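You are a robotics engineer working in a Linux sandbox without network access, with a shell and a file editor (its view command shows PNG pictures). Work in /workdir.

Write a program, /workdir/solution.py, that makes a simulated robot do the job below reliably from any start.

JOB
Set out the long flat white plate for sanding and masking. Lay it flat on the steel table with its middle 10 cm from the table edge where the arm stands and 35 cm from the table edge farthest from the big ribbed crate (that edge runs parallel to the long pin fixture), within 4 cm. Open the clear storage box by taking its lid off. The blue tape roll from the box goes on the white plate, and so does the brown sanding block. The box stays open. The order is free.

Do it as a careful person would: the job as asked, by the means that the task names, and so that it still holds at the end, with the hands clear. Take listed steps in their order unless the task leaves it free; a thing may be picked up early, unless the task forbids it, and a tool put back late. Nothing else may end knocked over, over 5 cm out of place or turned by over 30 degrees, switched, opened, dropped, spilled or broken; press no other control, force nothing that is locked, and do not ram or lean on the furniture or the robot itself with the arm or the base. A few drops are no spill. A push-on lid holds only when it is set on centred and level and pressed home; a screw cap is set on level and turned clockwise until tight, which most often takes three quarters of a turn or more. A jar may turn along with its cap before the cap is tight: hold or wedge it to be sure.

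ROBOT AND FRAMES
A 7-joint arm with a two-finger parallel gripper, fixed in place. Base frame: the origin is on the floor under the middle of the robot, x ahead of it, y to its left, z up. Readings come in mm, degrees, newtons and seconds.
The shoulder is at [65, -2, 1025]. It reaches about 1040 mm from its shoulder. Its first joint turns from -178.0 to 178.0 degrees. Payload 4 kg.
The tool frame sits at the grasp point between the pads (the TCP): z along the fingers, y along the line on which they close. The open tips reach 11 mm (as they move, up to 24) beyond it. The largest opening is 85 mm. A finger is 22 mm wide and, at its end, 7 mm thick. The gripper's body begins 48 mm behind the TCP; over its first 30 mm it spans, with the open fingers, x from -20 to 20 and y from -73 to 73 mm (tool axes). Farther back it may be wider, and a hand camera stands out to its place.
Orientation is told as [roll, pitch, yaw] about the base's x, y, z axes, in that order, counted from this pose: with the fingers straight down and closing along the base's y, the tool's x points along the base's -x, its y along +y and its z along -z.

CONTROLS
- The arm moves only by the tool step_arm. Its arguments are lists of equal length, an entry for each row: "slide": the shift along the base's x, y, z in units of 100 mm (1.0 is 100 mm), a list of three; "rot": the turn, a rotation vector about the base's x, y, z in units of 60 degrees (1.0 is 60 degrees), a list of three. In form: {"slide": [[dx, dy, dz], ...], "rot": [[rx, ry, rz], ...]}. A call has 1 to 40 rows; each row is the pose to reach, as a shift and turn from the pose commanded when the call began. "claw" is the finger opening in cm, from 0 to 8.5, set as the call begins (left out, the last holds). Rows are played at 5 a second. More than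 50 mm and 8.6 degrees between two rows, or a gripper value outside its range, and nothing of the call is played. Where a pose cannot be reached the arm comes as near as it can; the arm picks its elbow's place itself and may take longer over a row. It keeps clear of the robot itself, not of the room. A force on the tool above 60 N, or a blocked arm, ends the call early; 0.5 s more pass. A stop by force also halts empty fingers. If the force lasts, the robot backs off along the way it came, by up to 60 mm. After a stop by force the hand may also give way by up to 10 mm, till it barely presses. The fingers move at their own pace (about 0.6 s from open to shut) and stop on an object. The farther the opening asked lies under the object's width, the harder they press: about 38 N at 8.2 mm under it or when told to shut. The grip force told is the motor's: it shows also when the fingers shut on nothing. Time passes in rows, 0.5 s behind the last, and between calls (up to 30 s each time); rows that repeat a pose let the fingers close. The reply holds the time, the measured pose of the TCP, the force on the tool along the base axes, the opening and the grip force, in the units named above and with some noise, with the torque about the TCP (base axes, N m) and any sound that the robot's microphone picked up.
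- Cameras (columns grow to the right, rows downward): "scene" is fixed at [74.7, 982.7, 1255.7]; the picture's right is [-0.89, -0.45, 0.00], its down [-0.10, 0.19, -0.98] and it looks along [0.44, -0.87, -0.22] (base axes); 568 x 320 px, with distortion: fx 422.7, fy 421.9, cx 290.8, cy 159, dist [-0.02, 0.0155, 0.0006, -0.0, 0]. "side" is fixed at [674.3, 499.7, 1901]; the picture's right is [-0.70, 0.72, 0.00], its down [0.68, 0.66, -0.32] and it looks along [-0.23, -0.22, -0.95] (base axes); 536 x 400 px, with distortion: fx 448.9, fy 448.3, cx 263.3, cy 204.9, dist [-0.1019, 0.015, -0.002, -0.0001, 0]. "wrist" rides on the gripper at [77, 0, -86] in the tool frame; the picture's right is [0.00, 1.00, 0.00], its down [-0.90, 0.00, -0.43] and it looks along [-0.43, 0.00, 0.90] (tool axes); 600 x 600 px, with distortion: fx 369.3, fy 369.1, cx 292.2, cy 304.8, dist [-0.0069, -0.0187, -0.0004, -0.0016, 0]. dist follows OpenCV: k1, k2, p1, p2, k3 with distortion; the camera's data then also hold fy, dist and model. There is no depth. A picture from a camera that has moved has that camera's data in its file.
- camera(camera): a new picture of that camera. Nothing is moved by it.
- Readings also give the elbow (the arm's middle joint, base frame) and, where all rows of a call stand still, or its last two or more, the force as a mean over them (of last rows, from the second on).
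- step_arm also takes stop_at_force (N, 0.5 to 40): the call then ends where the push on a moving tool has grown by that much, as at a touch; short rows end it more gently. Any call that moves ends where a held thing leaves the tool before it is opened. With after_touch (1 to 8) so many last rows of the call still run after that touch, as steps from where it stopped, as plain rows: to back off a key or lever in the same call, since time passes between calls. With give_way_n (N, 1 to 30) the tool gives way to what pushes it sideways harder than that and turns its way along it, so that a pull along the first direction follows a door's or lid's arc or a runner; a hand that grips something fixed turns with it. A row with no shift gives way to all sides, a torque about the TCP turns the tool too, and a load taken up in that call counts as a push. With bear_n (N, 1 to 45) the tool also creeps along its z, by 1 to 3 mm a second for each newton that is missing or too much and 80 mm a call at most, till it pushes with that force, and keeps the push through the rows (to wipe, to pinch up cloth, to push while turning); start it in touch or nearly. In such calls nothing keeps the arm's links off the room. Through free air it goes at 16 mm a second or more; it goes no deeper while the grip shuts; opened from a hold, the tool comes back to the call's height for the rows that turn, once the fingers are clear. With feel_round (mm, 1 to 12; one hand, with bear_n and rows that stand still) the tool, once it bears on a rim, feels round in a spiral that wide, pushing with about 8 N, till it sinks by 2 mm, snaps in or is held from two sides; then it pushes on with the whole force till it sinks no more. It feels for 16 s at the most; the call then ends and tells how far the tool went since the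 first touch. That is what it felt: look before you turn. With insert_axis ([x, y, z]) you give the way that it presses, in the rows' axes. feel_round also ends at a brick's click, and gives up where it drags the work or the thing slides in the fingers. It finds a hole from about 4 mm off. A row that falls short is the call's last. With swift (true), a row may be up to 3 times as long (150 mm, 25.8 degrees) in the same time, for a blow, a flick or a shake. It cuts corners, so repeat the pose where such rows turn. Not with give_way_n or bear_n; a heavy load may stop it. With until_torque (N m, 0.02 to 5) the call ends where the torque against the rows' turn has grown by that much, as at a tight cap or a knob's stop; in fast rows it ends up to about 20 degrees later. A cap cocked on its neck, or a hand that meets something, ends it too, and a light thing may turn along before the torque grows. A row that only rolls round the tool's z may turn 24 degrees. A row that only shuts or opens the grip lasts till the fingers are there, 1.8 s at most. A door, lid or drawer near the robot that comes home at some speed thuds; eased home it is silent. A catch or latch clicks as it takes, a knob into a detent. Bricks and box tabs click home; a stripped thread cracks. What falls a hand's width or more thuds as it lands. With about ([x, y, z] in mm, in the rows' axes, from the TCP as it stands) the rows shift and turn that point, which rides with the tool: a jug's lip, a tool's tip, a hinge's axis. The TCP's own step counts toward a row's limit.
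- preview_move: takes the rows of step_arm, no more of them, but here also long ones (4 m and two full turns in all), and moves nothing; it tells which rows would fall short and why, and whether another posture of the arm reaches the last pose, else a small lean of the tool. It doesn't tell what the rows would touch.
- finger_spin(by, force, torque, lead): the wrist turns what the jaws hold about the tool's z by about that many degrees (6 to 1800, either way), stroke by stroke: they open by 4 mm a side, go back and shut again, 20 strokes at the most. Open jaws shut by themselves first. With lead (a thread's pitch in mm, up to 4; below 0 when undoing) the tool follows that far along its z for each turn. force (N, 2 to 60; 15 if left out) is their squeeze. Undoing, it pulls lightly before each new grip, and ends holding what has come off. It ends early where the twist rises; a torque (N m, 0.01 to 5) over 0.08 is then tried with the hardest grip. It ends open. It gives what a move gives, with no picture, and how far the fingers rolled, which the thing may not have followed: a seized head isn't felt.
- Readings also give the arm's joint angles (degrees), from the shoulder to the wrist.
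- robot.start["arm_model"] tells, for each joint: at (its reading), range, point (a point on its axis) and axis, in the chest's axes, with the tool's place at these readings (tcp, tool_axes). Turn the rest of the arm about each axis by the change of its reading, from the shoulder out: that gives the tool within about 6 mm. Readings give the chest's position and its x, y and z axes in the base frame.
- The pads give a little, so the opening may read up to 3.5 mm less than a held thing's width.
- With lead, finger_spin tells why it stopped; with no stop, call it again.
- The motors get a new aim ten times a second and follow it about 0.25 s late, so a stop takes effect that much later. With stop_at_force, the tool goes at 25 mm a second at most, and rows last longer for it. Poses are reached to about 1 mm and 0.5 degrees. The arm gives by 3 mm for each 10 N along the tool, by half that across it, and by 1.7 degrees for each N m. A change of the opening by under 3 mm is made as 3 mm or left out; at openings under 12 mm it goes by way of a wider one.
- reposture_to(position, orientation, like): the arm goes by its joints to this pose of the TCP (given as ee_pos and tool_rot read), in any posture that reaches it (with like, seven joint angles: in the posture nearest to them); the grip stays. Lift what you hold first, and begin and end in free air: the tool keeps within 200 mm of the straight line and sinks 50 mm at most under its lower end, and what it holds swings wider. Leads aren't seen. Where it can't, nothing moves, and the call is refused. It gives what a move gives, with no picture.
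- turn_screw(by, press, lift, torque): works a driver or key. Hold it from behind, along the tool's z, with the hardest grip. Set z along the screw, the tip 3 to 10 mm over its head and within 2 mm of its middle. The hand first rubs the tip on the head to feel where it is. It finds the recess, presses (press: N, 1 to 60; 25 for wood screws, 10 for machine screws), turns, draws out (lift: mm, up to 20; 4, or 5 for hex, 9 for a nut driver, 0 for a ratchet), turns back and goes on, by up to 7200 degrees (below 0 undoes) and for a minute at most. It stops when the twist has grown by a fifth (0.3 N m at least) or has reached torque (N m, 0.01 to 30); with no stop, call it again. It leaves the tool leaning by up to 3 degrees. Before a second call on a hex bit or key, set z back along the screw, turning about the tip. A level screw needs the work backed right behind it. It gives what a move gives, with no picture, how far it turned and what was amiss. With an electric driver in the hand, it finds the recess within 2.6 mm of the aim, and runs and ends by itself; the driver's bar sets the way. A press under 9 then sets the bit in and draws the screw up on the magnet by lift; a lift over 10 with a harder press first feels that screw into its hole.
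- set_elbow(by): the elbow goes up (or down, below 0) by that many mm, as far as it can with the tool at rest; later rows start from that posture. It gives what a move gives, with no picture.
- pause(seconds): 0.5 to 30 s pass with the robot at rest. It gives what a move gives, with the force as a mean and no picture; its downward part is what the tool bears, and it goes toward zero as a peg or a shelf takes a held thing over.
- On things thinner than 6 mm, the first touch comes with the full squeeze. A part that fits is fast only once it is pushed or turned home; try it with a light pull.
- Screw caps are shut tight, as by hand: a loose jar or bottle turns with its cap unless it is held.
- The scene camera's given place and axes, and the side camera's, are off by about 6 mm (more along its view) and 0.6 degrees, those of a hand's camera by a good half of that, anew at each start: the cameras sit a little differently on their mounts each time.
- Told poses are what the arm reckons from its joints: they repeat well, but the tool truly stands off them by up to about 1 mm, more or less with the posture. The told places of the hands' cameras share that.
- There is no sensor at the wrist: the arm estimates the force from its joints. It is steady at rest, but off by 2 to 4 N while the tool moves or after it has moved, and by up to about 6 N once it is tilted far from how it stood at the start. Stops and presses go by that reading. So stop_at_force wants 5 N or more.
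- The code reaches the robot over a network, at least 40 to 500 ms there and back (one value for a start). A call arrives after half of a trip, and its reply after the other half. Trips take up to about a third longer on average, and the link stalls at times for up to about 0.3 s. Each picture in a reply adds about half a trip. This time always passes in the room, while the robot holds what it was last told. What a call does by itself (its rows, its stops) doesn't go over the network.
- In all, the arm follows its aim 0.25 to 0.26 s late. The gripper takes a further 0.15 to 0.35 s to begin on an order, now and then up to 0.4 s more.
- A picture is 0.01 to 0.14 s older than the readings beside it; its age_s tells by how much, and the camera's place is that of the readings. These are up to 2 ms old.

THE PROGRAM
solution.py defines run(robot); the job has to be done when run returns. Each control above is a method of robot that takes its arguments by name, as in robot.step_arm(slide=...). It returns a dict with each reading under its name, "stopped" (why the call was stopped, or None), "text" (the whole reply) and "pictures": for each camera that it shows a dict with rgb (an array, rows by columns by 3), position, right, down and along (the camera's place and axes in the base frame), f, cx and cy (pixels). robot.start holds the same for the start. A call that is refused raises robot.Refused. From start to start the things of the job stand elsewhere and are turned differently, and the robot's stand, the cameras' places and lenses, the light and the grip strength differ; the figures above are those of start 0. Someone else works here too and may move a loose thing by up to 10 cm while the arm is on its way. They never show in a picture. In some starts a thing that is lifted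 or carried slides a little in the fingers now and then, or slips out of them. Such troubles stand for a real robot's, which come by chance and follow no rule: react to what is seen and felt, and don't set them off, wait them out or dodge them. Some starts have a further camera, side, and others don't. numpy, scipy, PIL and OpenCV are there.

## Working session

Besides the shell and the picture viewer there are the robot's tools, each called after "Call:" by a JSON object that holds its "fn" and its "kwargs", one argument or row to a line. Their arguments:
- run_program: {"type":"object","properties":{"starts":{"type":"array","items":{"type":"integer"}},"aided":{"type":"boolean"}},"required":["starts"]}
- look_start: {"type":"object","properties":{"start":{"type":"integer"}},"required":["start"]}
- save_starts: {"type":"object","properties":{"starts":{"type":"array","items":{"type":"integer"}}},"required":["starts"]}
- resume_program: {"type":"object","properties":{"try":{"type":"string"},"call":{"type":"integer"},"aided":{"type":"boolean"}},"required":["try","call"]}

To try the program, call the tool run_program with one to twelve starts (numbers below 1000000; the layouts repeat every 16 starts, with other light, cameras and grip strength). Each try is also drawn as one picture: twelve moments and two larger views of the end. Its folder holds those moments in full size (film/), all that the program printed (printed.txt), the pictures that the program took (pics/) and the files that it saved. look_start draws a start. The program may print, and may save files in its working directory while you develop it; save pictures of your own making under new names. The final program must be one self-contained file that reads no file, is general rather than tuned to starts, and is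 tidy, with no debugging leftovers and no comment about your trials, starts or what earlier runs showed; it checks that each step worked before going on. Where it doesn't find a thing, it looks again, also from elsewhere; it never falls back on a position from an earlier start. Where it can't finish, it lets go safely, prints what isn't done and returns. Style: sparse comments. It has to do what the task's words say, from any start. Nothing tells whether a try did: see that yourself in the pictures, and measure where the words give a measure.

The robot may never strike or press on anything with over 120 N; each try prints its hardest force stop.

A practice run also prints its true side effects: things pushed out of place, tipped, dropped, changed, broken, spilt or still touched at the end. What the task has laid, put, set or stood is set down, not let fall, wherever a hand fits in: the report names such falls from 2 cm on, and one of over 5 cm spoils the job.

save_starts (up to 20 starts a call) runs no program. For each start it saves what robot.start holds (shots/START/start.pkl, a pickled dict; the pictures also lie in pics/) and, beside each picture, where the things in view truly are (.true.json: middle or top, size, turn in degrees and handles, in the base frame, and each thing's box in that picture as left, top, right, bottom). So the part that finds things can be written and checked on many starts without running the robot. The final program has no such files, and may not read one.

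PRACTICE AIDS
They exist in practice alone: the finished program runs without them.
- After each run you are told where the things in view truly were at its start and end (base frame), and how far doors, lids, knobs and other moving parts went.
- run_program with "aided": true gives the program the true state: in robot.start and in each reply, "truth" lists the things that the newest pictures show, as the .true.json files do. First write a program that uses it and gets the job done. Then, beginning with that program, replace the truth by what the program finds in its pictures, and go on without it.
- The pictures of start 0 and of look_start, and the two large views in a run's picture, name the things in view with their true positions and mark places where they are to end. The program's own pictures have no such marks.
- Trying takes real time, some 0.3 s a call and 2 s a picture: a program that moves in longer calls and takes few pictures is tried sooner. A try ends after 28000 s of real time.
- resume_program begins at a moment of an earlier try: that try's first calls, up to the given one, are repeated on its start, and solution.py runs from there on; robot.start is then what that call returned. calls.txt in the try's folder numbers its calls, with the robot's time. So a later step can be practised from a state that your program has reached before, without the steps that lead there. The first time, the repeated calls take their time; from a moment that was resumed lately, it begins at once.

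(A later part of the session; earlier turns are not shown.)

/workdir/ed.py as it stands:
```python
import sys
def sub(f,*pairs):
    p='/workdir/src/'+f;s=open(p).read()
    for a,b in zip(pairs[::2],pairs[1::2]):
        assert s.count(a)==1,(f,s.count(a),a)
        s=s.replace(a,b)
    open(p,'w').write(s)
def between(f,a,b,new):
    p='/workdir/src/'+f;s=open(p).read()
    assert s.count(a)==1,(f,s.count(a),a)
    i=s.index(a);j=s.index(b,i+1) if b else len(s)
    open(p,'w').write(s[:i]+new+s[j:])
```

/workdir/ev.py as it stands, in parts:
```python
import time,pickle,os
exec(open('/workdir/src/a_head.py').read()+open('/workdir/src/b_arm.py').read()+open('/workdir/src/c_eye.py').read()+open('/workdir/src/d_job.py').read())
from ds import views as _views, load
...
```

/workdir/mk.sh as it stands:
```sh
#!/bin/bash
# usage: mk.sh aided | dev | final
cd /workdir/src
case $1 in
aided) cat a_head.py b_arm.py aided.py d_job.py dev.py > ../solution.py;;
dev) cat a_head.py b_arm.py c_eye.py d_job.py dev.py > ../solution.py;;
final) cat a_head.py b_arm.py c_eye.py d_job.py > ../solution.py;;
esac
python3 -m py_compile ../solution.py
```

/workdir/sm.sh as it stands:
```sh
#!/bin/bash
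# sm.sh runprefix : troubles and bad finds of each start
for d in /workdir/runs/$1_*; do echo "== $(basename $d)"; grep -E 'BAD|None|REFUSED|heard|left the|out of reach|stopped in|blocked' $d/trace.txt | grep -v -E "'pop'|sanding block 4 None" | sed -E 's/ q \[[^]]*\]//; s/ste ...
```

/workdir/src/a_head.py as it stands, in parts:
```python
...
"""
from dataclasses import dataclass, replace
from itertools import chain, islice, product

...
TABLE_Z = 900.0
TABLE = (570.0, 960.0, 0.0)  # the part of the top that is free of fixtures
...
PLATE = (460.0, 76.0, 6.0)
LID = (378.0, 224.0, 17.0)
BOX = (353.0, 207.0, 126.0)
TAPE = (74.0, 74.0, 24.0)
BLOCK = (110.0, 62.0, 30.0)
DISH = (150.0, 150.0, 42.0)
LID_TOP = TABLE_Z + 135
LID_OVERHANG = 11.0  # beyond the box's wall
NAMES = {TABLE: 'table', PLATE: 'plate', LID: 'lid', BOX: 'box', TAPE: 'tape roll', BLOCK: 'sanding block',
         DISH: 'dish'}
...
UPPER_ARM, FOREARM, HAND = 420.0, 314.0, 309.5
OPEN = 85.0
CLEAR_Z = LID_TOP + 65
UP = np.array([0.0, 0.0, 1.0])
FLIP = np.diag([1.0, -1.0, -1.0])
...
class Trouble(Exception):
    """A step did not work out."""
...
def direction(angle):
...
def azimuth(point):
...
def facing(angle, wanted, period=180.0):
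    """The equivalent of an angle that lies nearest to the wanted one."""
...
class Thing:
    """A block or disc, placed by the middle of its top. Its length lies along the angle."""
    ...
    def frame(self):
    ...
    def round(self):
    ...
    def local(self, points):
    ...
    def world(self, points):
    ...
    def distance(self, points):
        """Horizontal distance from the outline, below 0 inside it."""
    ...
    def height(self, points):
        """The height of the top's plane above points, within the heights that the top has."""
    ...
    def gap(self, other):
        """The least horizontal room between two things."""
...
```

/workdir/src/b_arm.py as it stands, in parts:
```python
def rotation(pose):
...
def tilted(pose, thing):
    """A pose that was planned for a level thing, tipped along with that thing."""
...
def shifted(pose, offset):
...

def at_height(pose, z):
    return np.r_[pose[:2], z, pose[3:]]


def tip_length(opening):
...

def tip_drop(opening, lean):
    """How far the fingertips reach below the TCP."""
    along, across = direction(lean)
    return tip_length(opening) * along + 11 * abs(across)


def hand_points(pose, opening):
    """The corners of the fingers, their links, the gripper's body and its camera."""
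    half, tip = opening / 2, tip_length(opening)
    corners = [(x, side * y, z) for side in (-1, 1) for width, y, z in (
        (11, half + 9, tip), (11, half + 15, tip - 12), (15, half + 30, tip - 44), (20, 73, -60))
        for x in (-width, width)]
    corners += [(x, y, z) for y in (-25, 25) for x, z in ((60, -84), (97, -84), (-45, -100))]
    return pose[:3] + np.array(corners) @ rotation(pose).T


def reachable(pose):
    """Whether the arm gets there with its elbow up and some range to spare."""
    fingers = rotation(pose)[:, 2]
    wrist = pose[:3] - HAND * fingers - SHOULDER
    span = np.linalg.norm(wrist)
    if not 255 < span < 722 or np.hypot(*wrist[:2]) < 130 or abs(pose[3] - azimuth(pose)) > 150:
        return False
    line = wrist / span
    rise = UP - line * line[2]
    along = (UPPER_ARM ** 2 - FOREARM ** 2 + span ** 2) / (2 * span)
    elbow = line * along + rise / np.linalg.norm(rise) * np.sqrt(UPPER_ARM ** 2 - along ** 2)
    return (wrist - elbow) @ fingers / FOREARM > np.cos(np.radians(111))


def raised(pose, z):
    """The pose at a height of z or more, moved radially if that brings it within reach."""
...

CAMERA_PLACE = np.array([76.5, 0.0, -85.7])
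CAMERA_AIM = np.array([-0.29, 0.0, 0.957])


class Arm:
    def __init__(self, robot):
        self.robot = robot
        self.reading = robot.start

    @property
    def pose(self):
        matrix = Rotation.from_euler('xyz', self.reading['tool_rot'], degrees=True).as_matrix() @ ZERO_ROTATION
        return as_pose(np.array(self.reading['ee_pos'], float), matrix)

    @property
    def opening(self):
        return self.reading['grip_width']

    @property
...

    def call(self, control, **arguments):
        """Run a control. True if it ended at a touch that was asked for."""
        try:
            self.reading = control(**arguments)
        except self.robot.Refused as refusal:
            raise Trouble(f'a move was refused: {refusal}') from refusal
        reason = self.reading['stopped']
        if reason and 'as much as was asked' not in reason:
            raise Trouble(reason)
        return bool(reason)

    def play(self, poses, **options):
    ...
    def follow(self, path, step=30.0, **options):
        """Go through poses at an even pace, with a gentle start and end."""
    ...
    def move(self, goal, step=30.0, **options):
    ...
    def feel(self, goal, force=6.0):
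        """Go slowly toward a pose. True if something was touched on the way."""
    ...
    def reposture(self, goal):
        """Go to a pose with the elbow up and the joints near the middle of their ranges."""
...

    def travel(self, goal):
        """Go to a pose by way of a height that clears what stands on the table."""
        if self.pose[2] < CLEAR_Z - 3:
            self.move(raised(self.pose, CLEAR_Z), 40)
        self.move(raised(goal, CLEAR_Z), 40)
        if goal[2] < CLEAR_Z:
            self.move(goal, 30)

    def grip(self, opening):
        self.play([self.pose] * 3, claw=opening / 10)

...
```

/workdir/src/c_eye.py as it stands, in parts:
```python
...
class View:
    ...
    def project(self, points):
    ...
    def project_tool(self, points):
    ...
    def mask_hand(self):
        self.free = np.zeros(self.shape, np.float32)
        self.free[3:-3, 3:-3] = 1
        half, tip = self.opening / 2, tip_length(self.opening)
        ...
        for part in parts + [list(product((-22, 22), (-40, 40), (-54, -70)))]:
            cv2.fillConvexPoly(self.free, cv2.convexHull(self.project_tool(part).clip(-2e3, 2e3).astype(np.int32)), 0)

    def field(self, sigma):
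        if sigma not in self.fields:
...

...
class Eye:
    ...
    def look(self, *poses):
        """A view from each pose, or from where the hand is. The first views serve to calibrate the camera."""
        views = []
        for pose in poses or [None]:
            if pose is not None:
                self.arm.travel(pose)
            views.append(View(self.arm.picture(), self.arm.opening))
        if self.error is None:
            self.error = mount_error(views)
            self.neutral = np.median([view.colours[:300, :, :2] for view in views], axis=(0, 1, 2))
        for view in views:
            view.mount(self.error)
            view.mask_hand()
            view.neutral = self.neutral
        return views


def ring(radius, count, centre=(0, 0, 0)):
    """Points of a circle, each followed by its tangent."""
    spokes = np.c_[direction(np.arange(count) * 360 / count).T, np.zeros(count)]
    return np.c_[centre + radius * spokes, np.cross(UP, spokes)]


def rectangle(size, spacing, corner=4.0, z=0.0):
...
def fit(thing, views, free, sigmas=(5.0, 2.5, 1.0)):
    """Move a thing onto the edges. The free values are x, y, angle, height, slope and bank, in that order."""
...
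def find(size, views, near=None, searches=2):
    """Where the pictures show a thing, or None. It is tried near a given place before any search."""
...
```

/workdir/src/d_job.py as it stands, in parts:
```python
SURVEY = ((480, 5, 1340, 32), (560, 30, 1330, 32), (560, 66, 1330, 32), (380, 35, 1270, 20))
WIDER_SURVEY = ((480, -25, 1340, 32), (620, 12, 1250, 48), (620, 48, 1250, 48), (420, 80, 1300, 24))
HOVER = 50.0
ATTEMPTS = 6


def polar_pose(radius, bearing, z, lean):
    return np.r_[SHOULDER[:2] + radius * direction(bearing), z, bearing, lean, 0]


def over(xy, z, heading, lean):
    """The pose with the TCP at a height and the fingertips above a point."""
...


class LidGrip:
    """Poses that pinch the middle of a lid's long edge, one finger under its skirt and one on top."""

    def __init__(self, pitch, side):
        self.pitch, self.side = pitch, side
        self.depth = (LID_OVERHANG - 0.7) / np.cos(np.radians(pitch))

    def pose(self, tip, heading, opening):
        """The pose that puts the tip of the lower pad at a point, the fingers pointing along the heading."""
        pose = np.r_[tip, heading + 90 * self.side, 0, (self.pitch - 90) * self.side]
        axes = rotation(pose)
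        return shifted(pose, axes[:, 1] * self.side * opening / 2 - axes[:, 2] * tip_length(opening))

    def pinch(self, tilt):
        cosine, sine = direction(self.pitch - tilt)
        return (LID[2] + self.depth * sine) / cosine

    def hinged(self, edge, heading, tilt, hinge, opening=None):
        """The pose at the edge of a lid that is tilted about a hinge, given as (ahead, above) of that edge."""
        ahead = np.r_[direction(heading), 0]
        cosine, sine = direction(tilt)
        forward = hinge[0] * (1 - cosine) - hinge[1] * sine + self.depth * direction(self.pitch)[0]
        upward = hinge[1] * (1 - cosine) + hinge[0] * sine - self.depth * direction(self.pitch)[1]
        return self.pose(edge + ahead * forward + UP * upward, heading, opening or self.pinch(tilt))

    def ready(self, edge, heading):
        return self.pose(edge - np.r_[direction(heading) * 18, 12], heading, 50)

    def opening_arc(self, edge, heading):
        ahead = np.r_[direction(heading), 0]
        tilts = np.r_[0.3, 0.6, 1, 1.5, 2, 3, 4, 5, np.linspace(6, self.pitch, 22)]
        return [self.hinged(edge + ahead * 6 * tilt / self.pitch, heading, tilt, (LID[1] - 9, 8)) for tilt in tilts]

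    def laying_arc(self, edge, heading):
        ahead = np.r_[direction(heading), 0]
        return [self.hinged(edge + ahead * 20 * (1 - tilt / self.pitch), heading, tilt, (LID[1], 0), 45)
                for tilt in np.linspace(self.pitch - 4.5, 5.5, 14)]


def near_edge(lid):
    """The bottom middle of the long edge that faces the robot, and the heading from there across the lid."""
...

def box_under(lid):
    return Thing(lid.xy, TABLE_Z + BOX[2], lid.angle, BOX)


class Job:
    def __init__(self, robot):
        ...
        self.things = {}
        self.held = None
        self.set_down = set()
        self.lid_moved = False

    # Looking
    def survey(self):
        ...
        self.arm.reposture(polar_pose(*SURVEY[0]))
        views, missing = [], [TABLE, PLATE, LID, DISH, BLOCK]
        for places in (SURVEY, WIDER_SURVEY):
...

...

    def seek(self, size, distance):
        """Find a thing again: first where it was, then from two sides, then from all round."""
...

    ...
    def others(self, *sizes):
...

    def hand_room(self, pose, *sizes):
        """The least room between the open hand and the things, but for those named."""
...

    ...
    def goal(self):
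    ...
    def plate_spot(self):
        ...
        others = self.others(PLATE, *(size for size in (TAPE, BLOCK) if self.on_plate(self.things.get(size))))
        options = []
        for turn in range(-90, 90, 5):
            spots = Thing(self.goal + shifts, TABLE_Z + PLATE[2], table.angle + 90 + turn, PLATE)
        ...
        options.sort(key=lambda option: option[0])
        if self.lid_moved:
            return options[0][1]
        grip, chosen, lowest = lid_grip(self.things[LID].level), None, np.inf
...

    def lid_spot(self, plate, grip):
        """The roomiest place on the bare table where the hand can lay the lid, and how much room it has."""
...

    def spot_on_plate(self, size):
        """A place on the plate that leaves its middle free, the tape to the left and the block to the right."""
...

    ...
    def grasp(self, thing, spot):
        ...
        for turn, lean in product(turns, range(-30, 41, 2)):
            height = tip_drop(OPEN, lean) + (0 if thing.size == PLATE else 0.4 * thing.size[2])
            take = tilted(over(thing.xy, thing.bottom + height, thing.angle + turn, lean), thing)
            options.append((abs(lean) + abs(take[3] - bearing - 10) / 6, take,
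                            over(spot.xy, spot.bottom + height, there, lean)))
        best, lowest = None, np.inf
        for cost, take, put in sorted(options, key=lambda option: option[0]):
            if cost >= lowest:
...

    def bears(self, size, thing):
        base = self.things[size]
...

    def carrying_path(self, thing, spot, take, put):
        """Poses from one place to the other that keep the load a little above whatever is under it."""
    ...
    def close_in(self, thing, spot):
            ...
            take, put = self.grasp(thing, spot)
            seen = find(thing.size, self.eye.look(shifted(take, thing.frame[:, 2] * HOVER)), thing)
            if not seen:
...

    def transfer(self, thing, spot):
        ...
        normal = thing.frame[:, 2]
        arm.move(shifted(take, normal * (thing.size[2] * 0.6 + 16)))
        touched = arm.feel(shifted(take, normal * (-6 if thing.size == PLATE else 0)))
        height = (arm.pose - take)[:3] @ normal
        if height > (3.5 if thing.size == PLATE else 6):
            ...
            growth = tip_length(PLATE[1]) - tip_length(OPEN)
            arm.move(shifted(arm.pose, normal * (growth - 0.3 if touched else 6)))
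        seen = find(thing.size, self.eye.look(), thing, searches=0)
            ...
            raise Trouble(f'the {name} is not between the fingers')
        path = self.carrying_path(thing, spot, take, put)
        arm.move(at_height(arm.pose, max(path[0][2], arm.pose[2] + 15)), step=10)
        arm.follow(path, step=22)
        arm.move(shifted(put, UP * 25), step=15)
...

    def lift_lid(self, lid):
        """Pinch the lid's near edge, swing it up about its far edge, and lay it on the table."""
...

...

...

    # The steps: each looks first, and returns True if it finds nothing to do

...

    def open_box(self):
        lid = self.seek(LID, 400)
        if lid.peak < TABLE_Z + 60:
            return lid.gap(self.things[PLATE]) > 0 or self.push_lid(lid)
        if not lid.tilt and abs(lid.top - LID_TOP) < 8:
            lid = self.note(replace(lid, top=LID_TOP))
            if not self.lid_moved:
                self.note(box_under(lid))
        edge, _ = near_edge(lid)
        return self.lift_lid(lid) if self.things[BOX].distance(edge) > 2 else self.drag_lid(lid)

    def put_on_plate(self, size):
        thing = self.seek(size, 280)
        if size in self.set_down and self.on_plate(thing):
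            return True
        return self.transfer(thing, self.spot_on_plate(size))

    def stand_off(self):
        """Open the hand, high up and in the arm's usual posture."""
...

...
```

```bash
cd /workdir && rm -rf src_old2 && cp -r src src_old2 && cat > e1.py <<'E'
from ed import *
sub('a_head.py', "from dataclasses import dataclass, replace\n", "from contextlib import suppress\nfrom dataclasses import dataclass, replace\n",
"CLEAR_Z = LID_TOP + 65\n", "CAMERA_PLACE = np.array([76.5, 0.0, -85.7])\nCAMERA_AIM = np.array([-0.29, 0.0, 0.957])\n")
between('b_arm.py', 'def hand_points', 'def reachable', '''def hand_points(opening):
    """Points all through the fingers, their links, the gripper's body and its camera, in the tool frame."""
    half, tip = opening / 2, tip_length(opening)
    parts = (((-11, 11), (half, half + 9), (tip - 12, tip)), ((-11, 11), (half, half + 18), (tip - 30, tip - 12)),
             ((-15, 15), (half, half + 30), (-48, tip - 30)), ((-20, 20), (0, 73), (-78, -48)),
             ((-40, 40), (0, 42), (-150, -80)), ((40, 97), (0, 28), (-130, -84)))
    points = np.array([point for part in parts for point in product(
        *(np.linspace(low, high, int((high - low) / 9) + 2) for low, high in part))])
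    return np.vstack([points, points * [1, -1, 1]])


''')
sub('b_arm.py', '''    """Whether the arm gets there with its elbow up and some range to spare."""''', '''    """Whether the arm gets there with its elbow up, its wrist bent and some range to spare."""''',
"    return (wrist - elbow) @ fingers / FOREARM > np.cos(np.radians(111))", "    return np.cos(np.radians(111)) < (wrist - elbow) @ fingers / FOREARM < np.cos(np.radians(13))",
'''CAMERA_PLACE = np.array([76.5, 0.0, -85.7])
CAMERA_AIM = np.array([-0.29, 0.0, 0.957])


''', '',
'''        self.reading = robot.start
''', '''        self.reading = robot.start
        self.clear_z = LID_TOP + 65
''',
'''def at_height(pose, z):''', '''def drawn_back(pose, distance):
    return shifted(pose, rotation(pose)[:, 2] * -distance)


def at_height(pose, z):''')
between('b_arm.py', '    @property\n    def twisted', '    def call', '')
between('b_arm.py', '    def travel', '    def grip', '''    def approach(self, goal):
        """Go to a pose close to things, touching none of them."""
        if self.move(goal, step=10.0, stop_at_force=10.0):
            raise Trouble('the hand met something on its way')

    def travel(self, goal):
        """Go to a pose by way of a height that clears what stands on the table."""
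        if self.pose[2] < self.clear_z - 3:
            self.move(raised(self.pose, self.clear_z), 40)
        self.move(raised(goal, self.clear_z), 40)
        if goal[2] < self.clear_z:
            self.approach(goal)

''')
sub('c_eye.py', '''    def field(self, sigma):''', '''    def hide(self, thing):
        """Leave out of account what a thing covers."""
        corners = np.array(list(product((-0.5, 0.5), (-0.5, 0.5), [0]))) * np.add(thing.size, 8)
        self.mask(self.project(thing.centre + corners @ thing.frame.T))

    def mask(self, pixels):
        cv2.fillConvexPoly(self.free, cv2.convexHull(pixels.clip(-2e3, 2e3).astype(np.int32)), 0)
        self.fields = {}

    def field(self, sigma):''',
"            cv2.fillConvexPoly(self.free, cv2.convexHull(self.project_tool(part).clip(-2e3, 2e3).astype(np.int32)), 0)", "            self.mask(self.project_tool(part))")

between('d_job.py', 'HOVER = 50.0', 'def polar_pose', '''HOVER = 50.0
PITCH = 36.0  # of the fingers and the lid between them, below the horizontal
GAP = 56.0  # between the rim and a lid that lies too far back on the box: room for a finger
ATTEMPTS = 8


''')
between('d_job.py', 'class LidGrip', 'def box_under', '''class LidGrip:
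    """Poses that pinch the middle of a lid's long edge, one finger under its skirt and one on top."""

    def __init__(self, hook, side):
        self.hook, self.side = hook, side  # the fingers' pitch as they take hold, and the side of the camera
        self.depth = (LID_OVERHANG - 0.7) / np.cos(np.radians(hook))
        self.wide = self.pinch(hook) + 16

    def pinch(self, angle):
        """The opening at which the pads meet a lid that lies at an angle to them."""
        cosine, sine = direction(angle)
        return (LID[2] + self.depth * sine) / cosine

    def pose(self, tip, heading, pitch, opening):
        """The pose that puts the tip of the lower pad at a point, the fingers pointing along the heading."""
        pose = np.r_[tip, heading + 90 * self.side, 0, (pitch - 90) * self.side]
        return drawn_back(shifted(pose, rotation(pose)[:, 1] * self.side * opening / 2), tip_length(opening))

    def under(self, edge, heading, reach):
        """The open hand, its lower fingertip so far beyond the edge and a little below it."""
        drop = self.depth * np.sin(np.radians(self.hook)) + 3.5
        return self.pose(edge + np.r_[direction(heading) * reach, -drop], heading, self.hook, self.wide)

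    def hinged(self, edge, heading, tilt, hinge=(LID[1], 0), pitch=PITCH, opening=None):
        """The pose at the edge of a lid that is tilted about a hinge, given as (ahead, above) of that edge."""
        cosine, sine = direction(tilt)
        forward = hinge[0] * (1 - cosine) - hinge[1] * sine + self.depth * direction(pitch)[0]
        upward = hinge[1] * (1 - cosine) + hinge[0] * sine - self.depth * direction(pitch)[1]
        return self.pose(edge + np.r_[direction(heading) * forward, upward], heading, pitch,
                         opening or self.pinch(pitch - tilt))

    def opening_arc(self, edge, heading):
        ahead = np.r_[direction(heading), 0]
        return [self.hinged(edge + ahead * 6 * tilt / PITCH, heading, tilt, (LID[1] - 9, 8),
                            np.interp(tilt, (5, PITCH), (self.hook, PITCH)))
                for tilt in np.r_[0, 0.3, 0.6, 1, 1.5, 2, 3, 4, 5, np.linspace(6, PITCH, 22)]]

    def laying_arc(self, pose):
        """From a pose at which the lid's far edge has come down."""
        heading = pose[3] - 90 * self.side
        ahead = np.r_[direction(heading), 0]
        edge = (pose - self.hinged(np.zeros(3), heading, PITCH))[:3] + UP * 1.5
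        return [self.hinged(edge + ahead * 20 * (1 - tilt / PITCH), heading, tilt, opening=45)
                for tilt in np.linspace(PITCH - 4.5, 5.5, 14)]


def near_edge(lid):
    """The bottom middle of the long edge that faces the robot, and the heading from there across the lid."""
    heading = facing(lid.angle + 90, azimuth(lid.xy))
    return np.r_[lid.xy - direction(heading) * LID[1] / 2, lid.bottom], heading


def lid_grip(lid, least=PITCH):
    edge, heading = near_edge(lid)
    for side, hook in product((1, -1), np.arange(least, 53, 2)):
        grip = LidGrip(hook, side)
        poses = [tilted(pose, lid) for pose in (grip.under(edge, heading, 0), *grip.opening_arc(edge, heading))]
        if all(map(reachable, (*poses, drawn_back(poses[0], 20), shifted(poses[-1], UP * 40)))):
            return grip
    raise Trouble('the lid is out of reach')


''')
sub('d_job.py', "        self.held = None\n        self.set_down = set()\n        self.lid_moved = False\n", "        self.held = self.lid_grip = None\n        self.set_down = set()\n",
"        if self.lid_moved:\n            return options[0][1]", "        if self.lid_grip:\n            return options[0][1]")
between('d_job.py', '        views, missing = [], [TABLE', '    def seek', '''        views = []
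        for places in (SURVEY, WIDER_SURVEY):
            views += self.eye.look(*(polar_pose(*place) for place in places))
            for size in (TABLE, PLATE, LID, DISH, BLOCK):
                if size not in self.things:
                    self.note(find(size, views, searches=1))
                if size == PLATE and size in self.things:
                    for view in views:
                        view.hide(self.things[PLATE])
            missing = [NAMES[size] for size in (TABLE, PLATE, LID) if size not in self.things]
            if not missing:
                return self.note(box_under(self.things[LID]))
        raise Trouble(f'the {missing[0]} was not found')

    def note(self, thing):
        if thing:
            self.things[thing.size] = thing
            self.arm.clear_z = max(LID_TOP, *(other.peak - 6 for other in self.things.values())) + 65
        return thing

''')
between('d_job.py', '    def hand_room', '    @property\n    def goal', '''    def hand_room(self, pose, points, *sizes):
        """The least room beside or under the hand, among all things but those named."""
        points, room = pose[:3] + points @ rotation(pose).T, np.inf
        for thing in self.others(*sizes):
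            beside = thing.distance(points)
            if thing.size in (BOX, DISH):
                beside = np.abs(beside) - 5
            room = min(room, np.maximum(beside, points[:, 2] - thing.height(points)).min())
        return room

''')
between('d_job.py', '    def lid_spot', '    def spot_on_plate', '''    def lid_room(self, lids, plate):
        """The room that the lid would have on the table, at each of many places."""
        table = self.things[TABLE]
        depth, along = table.local(lids.xy).T
        deep, long = map(lids.extent, table.axes)
        return np.min([depth - deep, TABLE[0] - depth - deep, 25 - (along + long) / 3, TABLE[1] + along - long,
                       *(lids.gap(other) for other in (plate, *self.others(PLATE, LID)))], axis=0)

    def lid_spot(self, plate, grip):
        """The roomiest place on the bare table where the hand can lay the lid, and how much room it has."""
        table, box = self.things[TABLE], self.things[BOX]
        places = table.world(list(product(range(130, 460, 10), range(-800, -120, 10))))
        options = []
        for turn in range(0, 61, 10):
            heading = table.angle + turn
            lids = Thing(places, TABLE_Z + LID[2], heading + 90, LID)
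            hands = Thing(places - direction(heading) * (LID[1] / 2 + 25), 0, heading, (50, 40, 0))
            room = np.min([self.lid_room(lids, plate), lids.gap(box) - 18,
                           *(hands.gap(other) - min(98, 1.5 * (other.top - TABLE_Z - 6))
                             for other in (plate, *self.others(PLATE, LID)))], axis=0)
            worth = np.minimum(room, 45) - 0.1 * turn - 0.02 * box.distance(places)
            options += [(worth[i], room[i], replace(lids, xy=places[i])) for i in np.flatnonzero(room > 3)]
        for _, room, spot in sorted(options, key=lambda option: -option[0]):
            poses = [grip.hinged(*near_edge(spot), tilt) for tilt in (0, PITCH)]
            if all(map(reachable, poses + [shifted(poses[1], UP * 160)])):
                return spot, room
        return None, 0

''')
between('d_job.py', '        best, lowest = None, np.inf\n        for cost, take, put', '    def bears', '''        hand = hand_points(OPEN)
        beneath = [size for size in (PLATE, LID) if self.bears(size, thing)]
        best, lowest = None, np.inf
        for cost, take, put in sorted(options, key=lambda option: option[0]):
            hover = drawn_back(take, HOVER)
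            if cost < lowest and all(map(reachable, (take, hover, put, *(shifted(pose, UP * 80) for pose in (take, put))))):
                room = min(16, *(self.hand_room(pose, hand, thing.size, *beneath) for pose in (take, hover)))
                if room > -3 and cost + 4 * (16 - room) < lowest:
                    best, lowest = (take, put), cost + 4 * (16 - room)
        if best is None:
            raise Trouble(f'the hand cannot get at the {NAMES[thing.size]}')
        return best

''')
sub('d_job.py', "self.eye.look(shifted(take, thing.frame[:, 2] * HOVER))", "self.eye.look(drawn_back(take, HOVER))",
'''        arm.move(shifted(take, normal * (thing.size[2] * 0.6 + 16)))
        touched = arm.feel(shifted(take, normal * (-6 if thing.size == PLATE else 0)))
''', '''        arm.approach(drawn_back(take, thing.size[2] * 0.6 + 16))
        touched = arm.feel(drawn_back(take, -6 if thing.size == PLATE else 0))
''',
"            arm.move(shifted(arm.pose, normal * (growth - 0.3 if touched else 6)))", "            arm.move(drawn_back(arm.pose, growth - 0.3 if touched else 6))",
'''        path = self.carrying_path(thing, spot, take, put)
        arm.move(at_height(arm.pose, max(path[0][2], arm.pose[2] + 15)), step=10)
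''', '''        arm.move(drawn_back(arm.pose, 15 if thing.size == PLATE else 30), step=10)
        path = self.carrying_path(thing, spot, arm.pose, put)
        arm.move(at_height(arm.pose, max(path[0][2], arm.pose[2])), step=14)
''')
between('d_job.py', '    def lift_lid', '    # The steps', '''    def hook_lid(self, lid, grip):
        """Put one finger under the lid's near edge. Returns the edge as it was felt."""
        arm = self.arm
        edge, heading = near_edge(lid)
        entry, deep = (tilted(grip.under(edge, heading, reach), lid) for reach in (4, 15))
        arm.reposture(raised(drawn_back(entry, HOVER), arm.clear_z + 110))
        seen = fit(lid, self.eye.look(), 3)
        if np.linalg.norm(seen.xy - lid.xy) > 12:
            raise Trouble('the lid is no longer where it was')
        arm.move(shifted(drawn_back(entry, HOVER), UP * 40), claw=grip.wide / 10)
        arm.approach(drawn_back(entry, HOVER))
        if arm.feel(entry, 8) and np.linalg.norm((arm.pose - entry)[:3]) > 6:
            raise Trouble('a finger did not get under the lid')
        if arm.feel(deep, 5):
            reach = 4 + (arm.pose - entry)[:2] @ direction(heading)
            return edge + np.r_[direction(heading) * np.clip(reach - LID_OVERHANG, -5, 4), 0]
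        return edge

    def lift_lid(self, lid, grip):
        """Pinch the lid's near edge, swing it up about its far edge, and lay it on the table."""
        arm = self.arm
        spot, _ = self.lid_spot(self.things[PLATE], grip)
        if spot is None:
            raise Trouble('there is no room for the lid')
        heading = near_edge(lid)[1]
        arc = [tilted(pose, lid) for pose in grip.opening_arc(self.hook_lid(lid, grip), heading)]
        arm.move(arc[0], step=4)
        self.held, self.lid_grip = lid, grip
        arm.grip(0)
        arm.play(arc[1:])
        if abs(arm.opening - LID[2]) > 5:
            raise Trouble('the lid is not between the fingers')
        down = grip.hinged(*near_edge(spot), PITCH)
        down = shifted(down, np.r_[direction(near_edge(spot)[1]) * -15, 0])
        high = down[2] + BOX[2] + 32
        free = at_height(shifted(arm.pose, np.r_[direction(heading) * 4, 0]), max(arm.pose[2] + 27, high - 15))
        back = np.r_[free[:2] - direction(heading) * 60, high, facing(heading + 90 * grip.side, down[3], 360), down[4:]]
        arm.follow([free, back], step=14)
        arm.move(at_height(down, high), step=20)
        arm.move(shifted(down, UP * 30), step=20)
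        arm.feel(down)
        self.lay_lid()
        self.note(spot)
        self.stand_off()

    def lay_lid(self):
        """Let the lid's near edge down on the lower finger, then draw the finger out."""
        arm = self.arm
        ahead = np.r_[direction(arm.pose[3] - 90 * self.lid_grip.side), 0]
        arc = self.lid_grip.laying_arc(arm.pose)
        arm.grip(45)
        if not arm.play(arc, stop_at_force=10):
            arm.feel(shifted(arm.pose, UP * -20), 5)
        self.held = None
        arm.move(shifted(arm.pose, ahead * -30 + UP * 1.5), step=4)
        arm.move(shifted(arm.pose, ahead * -15 + UP * 80))

    def pushing_poses(self, lid, shift):
        """Where the closed fingertips begin and end a push on the lid's skirt, or None if they have no room."""
        way = shift / np.linalg.norm(shift)
        contact = lid.xy - way / np.max(np.abs(lid.axes @ way) / LID[:2]) / 2
        start = contact - way * 32
        z = max([lid.height(contact) - 12] + [other.peak + 2.5 for other in self.others(LID)
                                              if other.distance([start, contact]).min() < 14])
        for lean in range(0, 41, 4):
            poses = [over(xy - direction(azimuth(start)) * tip_length(0) * np.sin(np.radians(lean)),
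                          z + tip_drop(0, lean), azimuth(start), lean, 0) for xy in (start, contact - way * 11 + shift)]
            if z < lid.height(contact) - 3 and all(map(reachable, poses + [shifted(poses[0], UP * 80)])):
                return poses if self.hand_room(poses[0], hand_points(0)) > 2 else None
        return None

    def push_lid(self, lid, shifts):
        """Push the lid by the first of some shifts that the hand has room for."""
        poses = next(filter(None, (self.pushing_poses(lid, shift) for shift in shifts)), None)
        if not poses:
            raise Trouble('the hand cannot get at the lid')
        self.arm.grip(0)
        self.arm.travel(poses[0])
        self.arm.move(poses[1], step=5, stop_at_force=15)
        self.note(replace(lid, xy=lid.xy + (self.arm.pose - poses[0])[:2]))
        self.arm.move(shifted(self.arm.pose, (poses[0] - poses[1])[:3] * 0.1 + UP * 40))
        self.stand_off()

    def clear_lid(self, lid):
        """Push a fallen lid the shortest way to where it lies free."""
        shifts = np.array([direction(angle) * length for length in range(20, 220, 15) for angle in range(0, 360, 10)])
        room = self.lid_room(replace(lid, xy=lid.xy + shifts), self.things[PLATE])
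        worth = np.minimum(room, 15) - 0.05 * np.linalg.norm(shifts, axis=1)
        self.push_lid(lid, shifts[np.argsort(-worth)[:60]])

''')
sub('d_job.py', 'def over(xy, z, heading, lean):', 'def over(xy, z, heading, lean):')
sub('d_job.py', '''            poses = [over(xy - direction(azimuth(start)) * tip_length(0) * np.sin(np.radians(lean)),
                          z + tip_drop(0, lean), azimuth(start), lean, 0) for xy in (start, contact - way * 11 + shift)]
''', '''            poses = [over(xy, z, azimuth(start), lean, 0) for xy in (start, contact - way * 11 + shift)]
''')
between('d_job.py', 'def over(', 'class LidGrip', '''def over(xy, z, heading, lean, opening=OPEN):
    """The pose that has the fingertips above a point, reaching down to a height."""
    along, across = direction(lean)
    tip = tip_length(opening)
    return np.r_[xy - direction(heading) * tip * across, z + tip * along + 11 * abs(across), heading, lean, 0]


''')
between('b_arm.py', 'def tip_drop', 'def hand_points', '')
sub('d_job.py', "            height = tip_drop(OPEN, lean) + (0 if thing.size == PLATE else 0.4 * thing.size[2])\n", "",
"        options = []\n        for turn, lean in product(turns", "        height = 0 if thing.size == PLATE else 0.4 * thing.size[2]\n        options = []\n        for turn, lean in product(turns")
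between('d_job.py', '    def open_box', '    def put_on_plate', '''    def open_box(self):
        lid = self.seek(LID, 400)
        if lid.peak < TABLE_Z + 70:
            return lid.gap(self.things[PLATE]) > 0 or self.clear_lid(lid)
        if not lid.tilt and abs(lid.top - LID_TOP) < 6:
            lid = self.note(replace(lid, top=LID_TOP))
            if not self.lid_grip:
                self.note(box_under(lid))
        edge, heading = near_edge(lid)
        overhang = self.things[BOX].distance(edge)
        if overhang > 3:
            return self.lift_lid(lid, lid_grip(lid))
        if overhang < 5 - GAP:
            return self.lift_lid(lid, lid_grip(lid, 50))
        return self.push_lid(lid, [direction(heading) * (GAP + 5 + overhang)])

''')
between('d_job.py', '    def stand_off', None, '''    # Keeping order

    def stand_off(self):
        """Open the hand, high up and in the arm's usual posture."""
        self.arm.move(raised(self.arm.pose, self.arm.clear_z + 110), 40)
        self.arm.grip(OPEN)
        self.arm.reposture(polar_pose(480, azimuth(self.arm.pose), 1300, 24))

    def release(self):
        """Set down what is still held, and take note of where it has got to."""
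        arm, thing = self.arm, self.held
        if not thing:
            return
        self.held = None
        thing.xy = arm.pose[:2] + (rotation(arm.pose)[:2, 2] * LID[1] / 1.6 if thing.size == LID else 0)
        arm.grip(0)
        if arm.opening > 6:
            with suppress(Trouble):
                arm.feel(at_height(arm.pose, TABLE_Z))
            if thing.size == LID:
                self.lay_lid()
            else:
                arm.grip(OPEN)

    def let_go(self):
        for stage in (self.release, lambda: self.arm.move(drawn_back(self.arm.pose, 45), step=10), self.stand_off):
            with suppress(Trouble):
                stage()

    def achieve(self, step):
        """Repeat a step until it finds nothing to do. Returns how many attempts that took, or None if it fails."""
        for attempt in range(ATTEMPTS):
            try:
                if step():
                    return attempt
            except Trouble as trouble:
                print(f'Interrupted: {trouble}')
                self.let_go()
        return None

    def run(self):
        """Go through the steps until a whole round finds nothing to do. Returns the steps that are not done."""
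        steps = {'laying the plate out': self.lay_plate, 'taking the lid off': self.open_box,
                 'putting the tape roll on the plate': lambda: self.put_on_plate(TAPE),
                 'putting the sanding block on the plate': lambda: self.put_on_plate(BLOCK)}
        failed = []
        if self.achieve(self.survey) is None:
            return list(steps)
        for _ in range(ROUNDS):
            worked = False
            for name, step in steps.items():
                attempts = 0 if name in failed else self.achieve(step)
                if attempts is None:
                    if step == self.lay_plate:
                        return list(steps)
                    failed.append(name)
                worked |= attempts != 0
            if not worked:
                break
        return failed


def run(robot):
    undone = Job(robot).run()
    print('Not done: ' + '; '.join(undone) if undone else 'Done.')
''')
sub('d_job.py', "ATTEMPTS = 8\n", "ATTEMPTS, ROUNDS = 8, 4\n")
E
python3 e1.py && ./mk.sh dev && cat > k1.py <<'E'
exec(open('ev.py').read())
B=[(642,211),(642,237),(642,287),(686,185),(642,60),(660,135),(642,125),(589,185),(692,66),(642,260),(760,135),(693,85),(642,220),(642,194),(642,52),(642,199)]
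for i,b in enumerate(B):
    lid=Thing(np.array(b,float),LID_TOP,96,LID);g=lid_grip(lid)
    l2=replace(lid,xy=lid.xy+direction(6)*70);g2=lid_grip(l2,50)
    print(i,b,g.hook,g.side,round(g.wide),g2.hook,g2.side)
print(len(hand_points(85)))
E
python3 k1.py
```

```text
0 (642, 211) 36.0 1 46 50 1
1 (642, 237) 36.0 1 46 50 1
2 (642, 287) 36.0 1 46 50 1
3 (686, 185) 36.0 1 46 50 1
4 (642, 60) 48.0 1 59 50 1
5 (660, 135) 46.0 1 56 50 1
6 (642, 125) 46.0 1 56 50 1
7 (589, 185) 36.0 1 46 50 1
8 (692, 66) 48.0 1 59 50 1
9 (642, 260) 36.0 1 46 50 1
10 (760, 135) 46.0 1 56 50 1
11 (693, 85) 48.0 1 59 50 1
12 (642, 220) 36.0 1 46 50 1
13 (642, 194) 36.0 1 46 50 1
14 (642, 52) 48.0 1 59 50 1
15 (642, 199) 36.0 1 46 50 1
2690
```

```bash
cd /workdir && python3 - <<'E'
from ed import *
sub('d_job.py', "[:3] + UP * 1.5\n", "[:3]\n", "UP * -20), 5)", "UP * -28), 5)")
E
./mk.sh dev
```

```text
(no output)
```

Call:
{"fn": "run_program", "kwargs": {
  "starts": [27,8,5,9,14,10],
  "aided": true
}}

```text
start 27: the program ran to its end; ended at 273 s after 124 calls; force stops 0; side effects: none; picture: runs/021_start27/film.png
truly, at the start (base frame, mm): flat white plate middle [671.0, 80.0, 1038.0], turned 180.0 degrees; bare table strip top [370.0, 245.0, 900.0], turned 180.0 degrees; clear storage box middle [693.0, 85.0, 963.0], turned -174.0 degrees; tape roll middle [702.0, 193.0, 990.0], turned 180.0 degrees; sanding block middle [411.0, 100.0, 933.0], turned 180.0 degrees; steel parts dish middle [411.0, 100.0, 921.0], turned 180.0 degrees
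truly, at the end (base frame, mm): flat white plate middle [342.0, 497.0, 903.0], turned -90.0 degrees; bare table strip top [370.0, 245.0, 900.0], turned 180.0 degrees; clear storage box middle [694.0, 85.0, 963.0], turned -174.0 degrees; tape roll middle [343.0, 552.0, 918.0], turned -177.0 degrees; sanding block middle [342.0, 421.0, 921.0], turned -91.0 degrees; steel parts dish middle [411.0, 100.0, 921.0], turned 180.0 degrees; storage box lid middle [599.0, 518.0, 908.0], turned 180.0 degrees; sealed pack of bushes middle [682.0, 192.0, 941.0], turned -174.0 degrees
Done.

start 8: the program ran to its end; ended at 251 s after 124 calls; force stops 0; side effects: none; picture: runs/021_start8/film.png
truly, at the start (base frame, mm): flat white plate middle [670.0, 61.0, 1038.0], turned 180.0 degrees; bare table strip top [420.0, 295.0, 900.0], turned 180.0 degrees; clear storage box middle [692.0, 66.0, 963.0], turned -174.0 degrees; tape roll middle [701.0, 174.0, 990.0], turned 180.0 degrees; sanding block middle [410.0, 81.0, 933.0], turned 180.0 degrees; steel parts dish middle [410.0, 81.0, 921.0], turned 180.0 degrees
truly, at the end (base frame, mm): flat white plate middle [391.0, 551.0, 903.0], turned -90.0 degrees; bare table strip top [420.0, 295.0, 900.0], turned 180.0 degrees; clear storage box middle [693.0, 66.0, 963.0], turned -174.0 degrees; tape roll middle [391.0, 609.0, 918.0], turned -179.0 degrees; sanding block middle [392.0, 475.0, 921.0], turned -90.0 degrees; steel parts dish middle [410.0, 81.0, 921.0], turned -180.0 degrees; storage box lid middle [707.0, 512.0, 908.0], turned -180.0 degrees; sealed pack of bushes middle [681.0, 173.0, 941.0], turned -174.0 degrees
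Done.

start 5: the program ran to its end; ended at 278 s after 124 calls; force stops 0; side effects: none; picture: runs/021_start5/film.png
truly, at the start (base frame, mm): flat white plate middle [638.0, 130.0, 1038.0], turned 180.0 degrees; bare table strip top [420.0, 295.0, 900.0], turned 180.0 degrees; clear storage box middle [660.0, 135.0, 963.0], turned -174.0 degrees; tape roll middle [669.0, 243.0, 990.0], turned 180.0 degrees; sanding block middle [378.0, 150.0, 933.0], turned 180.0 degrees; steel parts dish middle [378.0, 150.0, 921.0], turned 180.0 degrees; storage box lid middle [660.0, 135.0, 1026.0], turned -174.0 degrees; sealed pack of bushes middle [660.0, 135.0, 947.0], turned -174.0 degrees; label roll middle [694.0, 54.0, 960.0], turned -174.0 degrees; sealed pack of bushes middle [649.0, 242.0, 941.0], turned -174.0 degrees
truly, at the end (base frame, mm): flat white plate middle [395.0, 552.0, 903.0], turned -90.0 degrees; bare table strip top [420.0, 295.0, 900.0], turned 180.0 degrees; clear storage box middle [662.0, 135.0, 963.0], turned -174.0 degrees; tape roll middle [397.0, 610.0, 918.0], turned -171.0 degrees; sanding block middle [398.0, 478.0, 921.0], turned -89.0 degrees; steel parts dish middle [378.0, 150.0, 921.0], turned 180.0 degrees; storage box lid middle [654.0, 574.0, 908.0], turned -170.0 degrees; sealed pack of bushes middle [650.0, 241.0, 941.0], turned -174.0 degrees
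Done.

start 9: the program ran to its end; ended at 244 s after 124 calls; force stops 0; side effects: none; picture: runs/021_start9/film.png
truly, at the start (base frame, mm): flat white plate middle [620.0, 255.0, 1038.0], turned 180.0 degrees; bare table strip top [370.0, 345.0, 900.0], turned 180.0 degrees; clear storage box middle [642.0, 260.0, 963.0], turned -174.0 degrees; tape roll middle [651.0, 368.0, 990.0], turned 180.0 degrees; sanding block middle [360.0, 275.0, 933.0], turned 180.0 degrees; steel parts dish middle [360.0, 275.0, 921.0], turned 180.0 degrees; storage box lid middle [642.0, 260.0, 1026.0], turned -174.0 degrees; label roll middle [676.0, 179.0, 960.0], turned -174.0 degrees; sealed pack of bushes middle [642.0, 260.0, 947.0], turned -174.0 degrees
truly, at the end (base frame, mm): flat white plate middle [343.0, 601.0, 903.0], turned -90.0 degrees; bare table strip top [370.0, 345.0, 900.0], turned 180.0 degrees; clear storage box middle [643.0, 260.0, 963.0], turned -174.0 degrees; tape roll middle [344.0, 659.0, 918.0], turned -174.0 degrees; sanding block middle [345.0, 527.0, 921.0], turned -89.0 degrees; steel parts dish middle [360.0, 275.0, 921.0], turned 180.0 degrees; sealed pack of bushes middle [631.0, 367.0, 941.0], turned -174.0 degrees; storage box lid middle [589.0, 694.0, 908.0], turned -160.0 degrees; sealed pack of bushes middle [643.0, 260.0, 947.0], turned -174.0 degrees
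Done.

start 14: the program ran to its end; ended at 272 s after 124 calls; force stops 0; side effects: none; picture: runs/021_start14/film.png
truly, at the start (base frame, mm): flat white plate middle [620.0, 47.0, 1038.0], turned 180.0 degrees; bare table strip top [370.0, 245.0, 900.0], turned 180.0 degrees; clear storage box middle [642.0, 52.0, 963.0], turned -174.0 degrees; tape roll middle [651.0, 160.0, 990.0], turned 180.0 degrees; sanding block middle [360.0, 67.0, 933.0], turned 180.0 degrees; steel parts dish middle [360.0, 67.0, 921.0], turned 180.0 degrees; storage box lid middle [642.0, 52.0, 1026.0], turned -174.0 degrees; sealed pack of bushes middle [642.0, 52.0, 947.0], turned -174.0 degrees; label roll middle [676.0, -29.0, 960.0], turned -174.0 degrees; sealed pack of bushes middle [631.0, 159.0, 941.0], turned -174.0 degrees
truly, at the end (base frame, mm): flat white plate middle [343.0, 495.0, 903.0], turned -91.0 degrees; bare table strip top [370.0, 245.0, 900.0], turned 180.0 degrees; clear storage box middle [644.0, 52.0, 963.0], turned -174.0 degrees; tape roll middle [344.0, 550.0, 918.0], turned -174.0 degrees; sanding block middle [343.0, 418.0, 921.0], turned -91.0 degrees; steel parts dish middle [360.0, 67.0, 921.0], turned -180.0 degrees; storage box lid middle [661.0, 497.0, 908.0], turned 180.0 degrees; sealed pack of bushes middle [632.0, 159.0, 941.0], turned -174.0 degrees
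Done.

start 10: the program ran to its end; ended at 271 s after 124 calls; force stops 0; side effects: none; picture: runs/021_start10/film.png
truly, at the start (base frame, mm): flat white plate middle [738.0, 130.0, 1038.0], turned 180.0 degrees; bare table strip top [420.0, 295.0, 900.0], turned 180.0 degrees; clear storage box middle [760.0, 135.0, 963.0], turned -174.0 degrees; tape roll middle [769.0, 243.0, 990.0], turned 180.0 degrees; sanding block middle [478.0, 150.0, 933.0], turned 180.0 degrees; steel parts dish middle [478.0, 150.0, 921.0], turned 180.0 degrees; storage box lid middle [760.0, 135.0, 1026.0], turned -174.0 degrees
truly, at the end (base frame, mm): flat white plate middle [391.0, 547.0, 903.0], turned -90.0 degrees; bare table strip top [420.0, 295.0, 900.0], turned 180.0 degrees; clear storage box middle [762.0, 135.0, 963.0], turned -174.0 degrees; tape roll middle [392.0, 604.0, 918.0], turned -177.0 degrees; sanding block middle [391.0, 471.0, 921.0], turned -90.0 degrees; steel parts dish middle [478.0, 150.0, 921.0], turned 180.0 degrees; storage box lid middle [646.0, 567.0, 908.0], turned -180.0 degrees
Done.
```

```bash
cd /workdir; ./sm.sh 021
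```

```text
== 021_start10
== 021_start14
== 021_start27
== 021_start5
== 021_start8
== 021_start9
```

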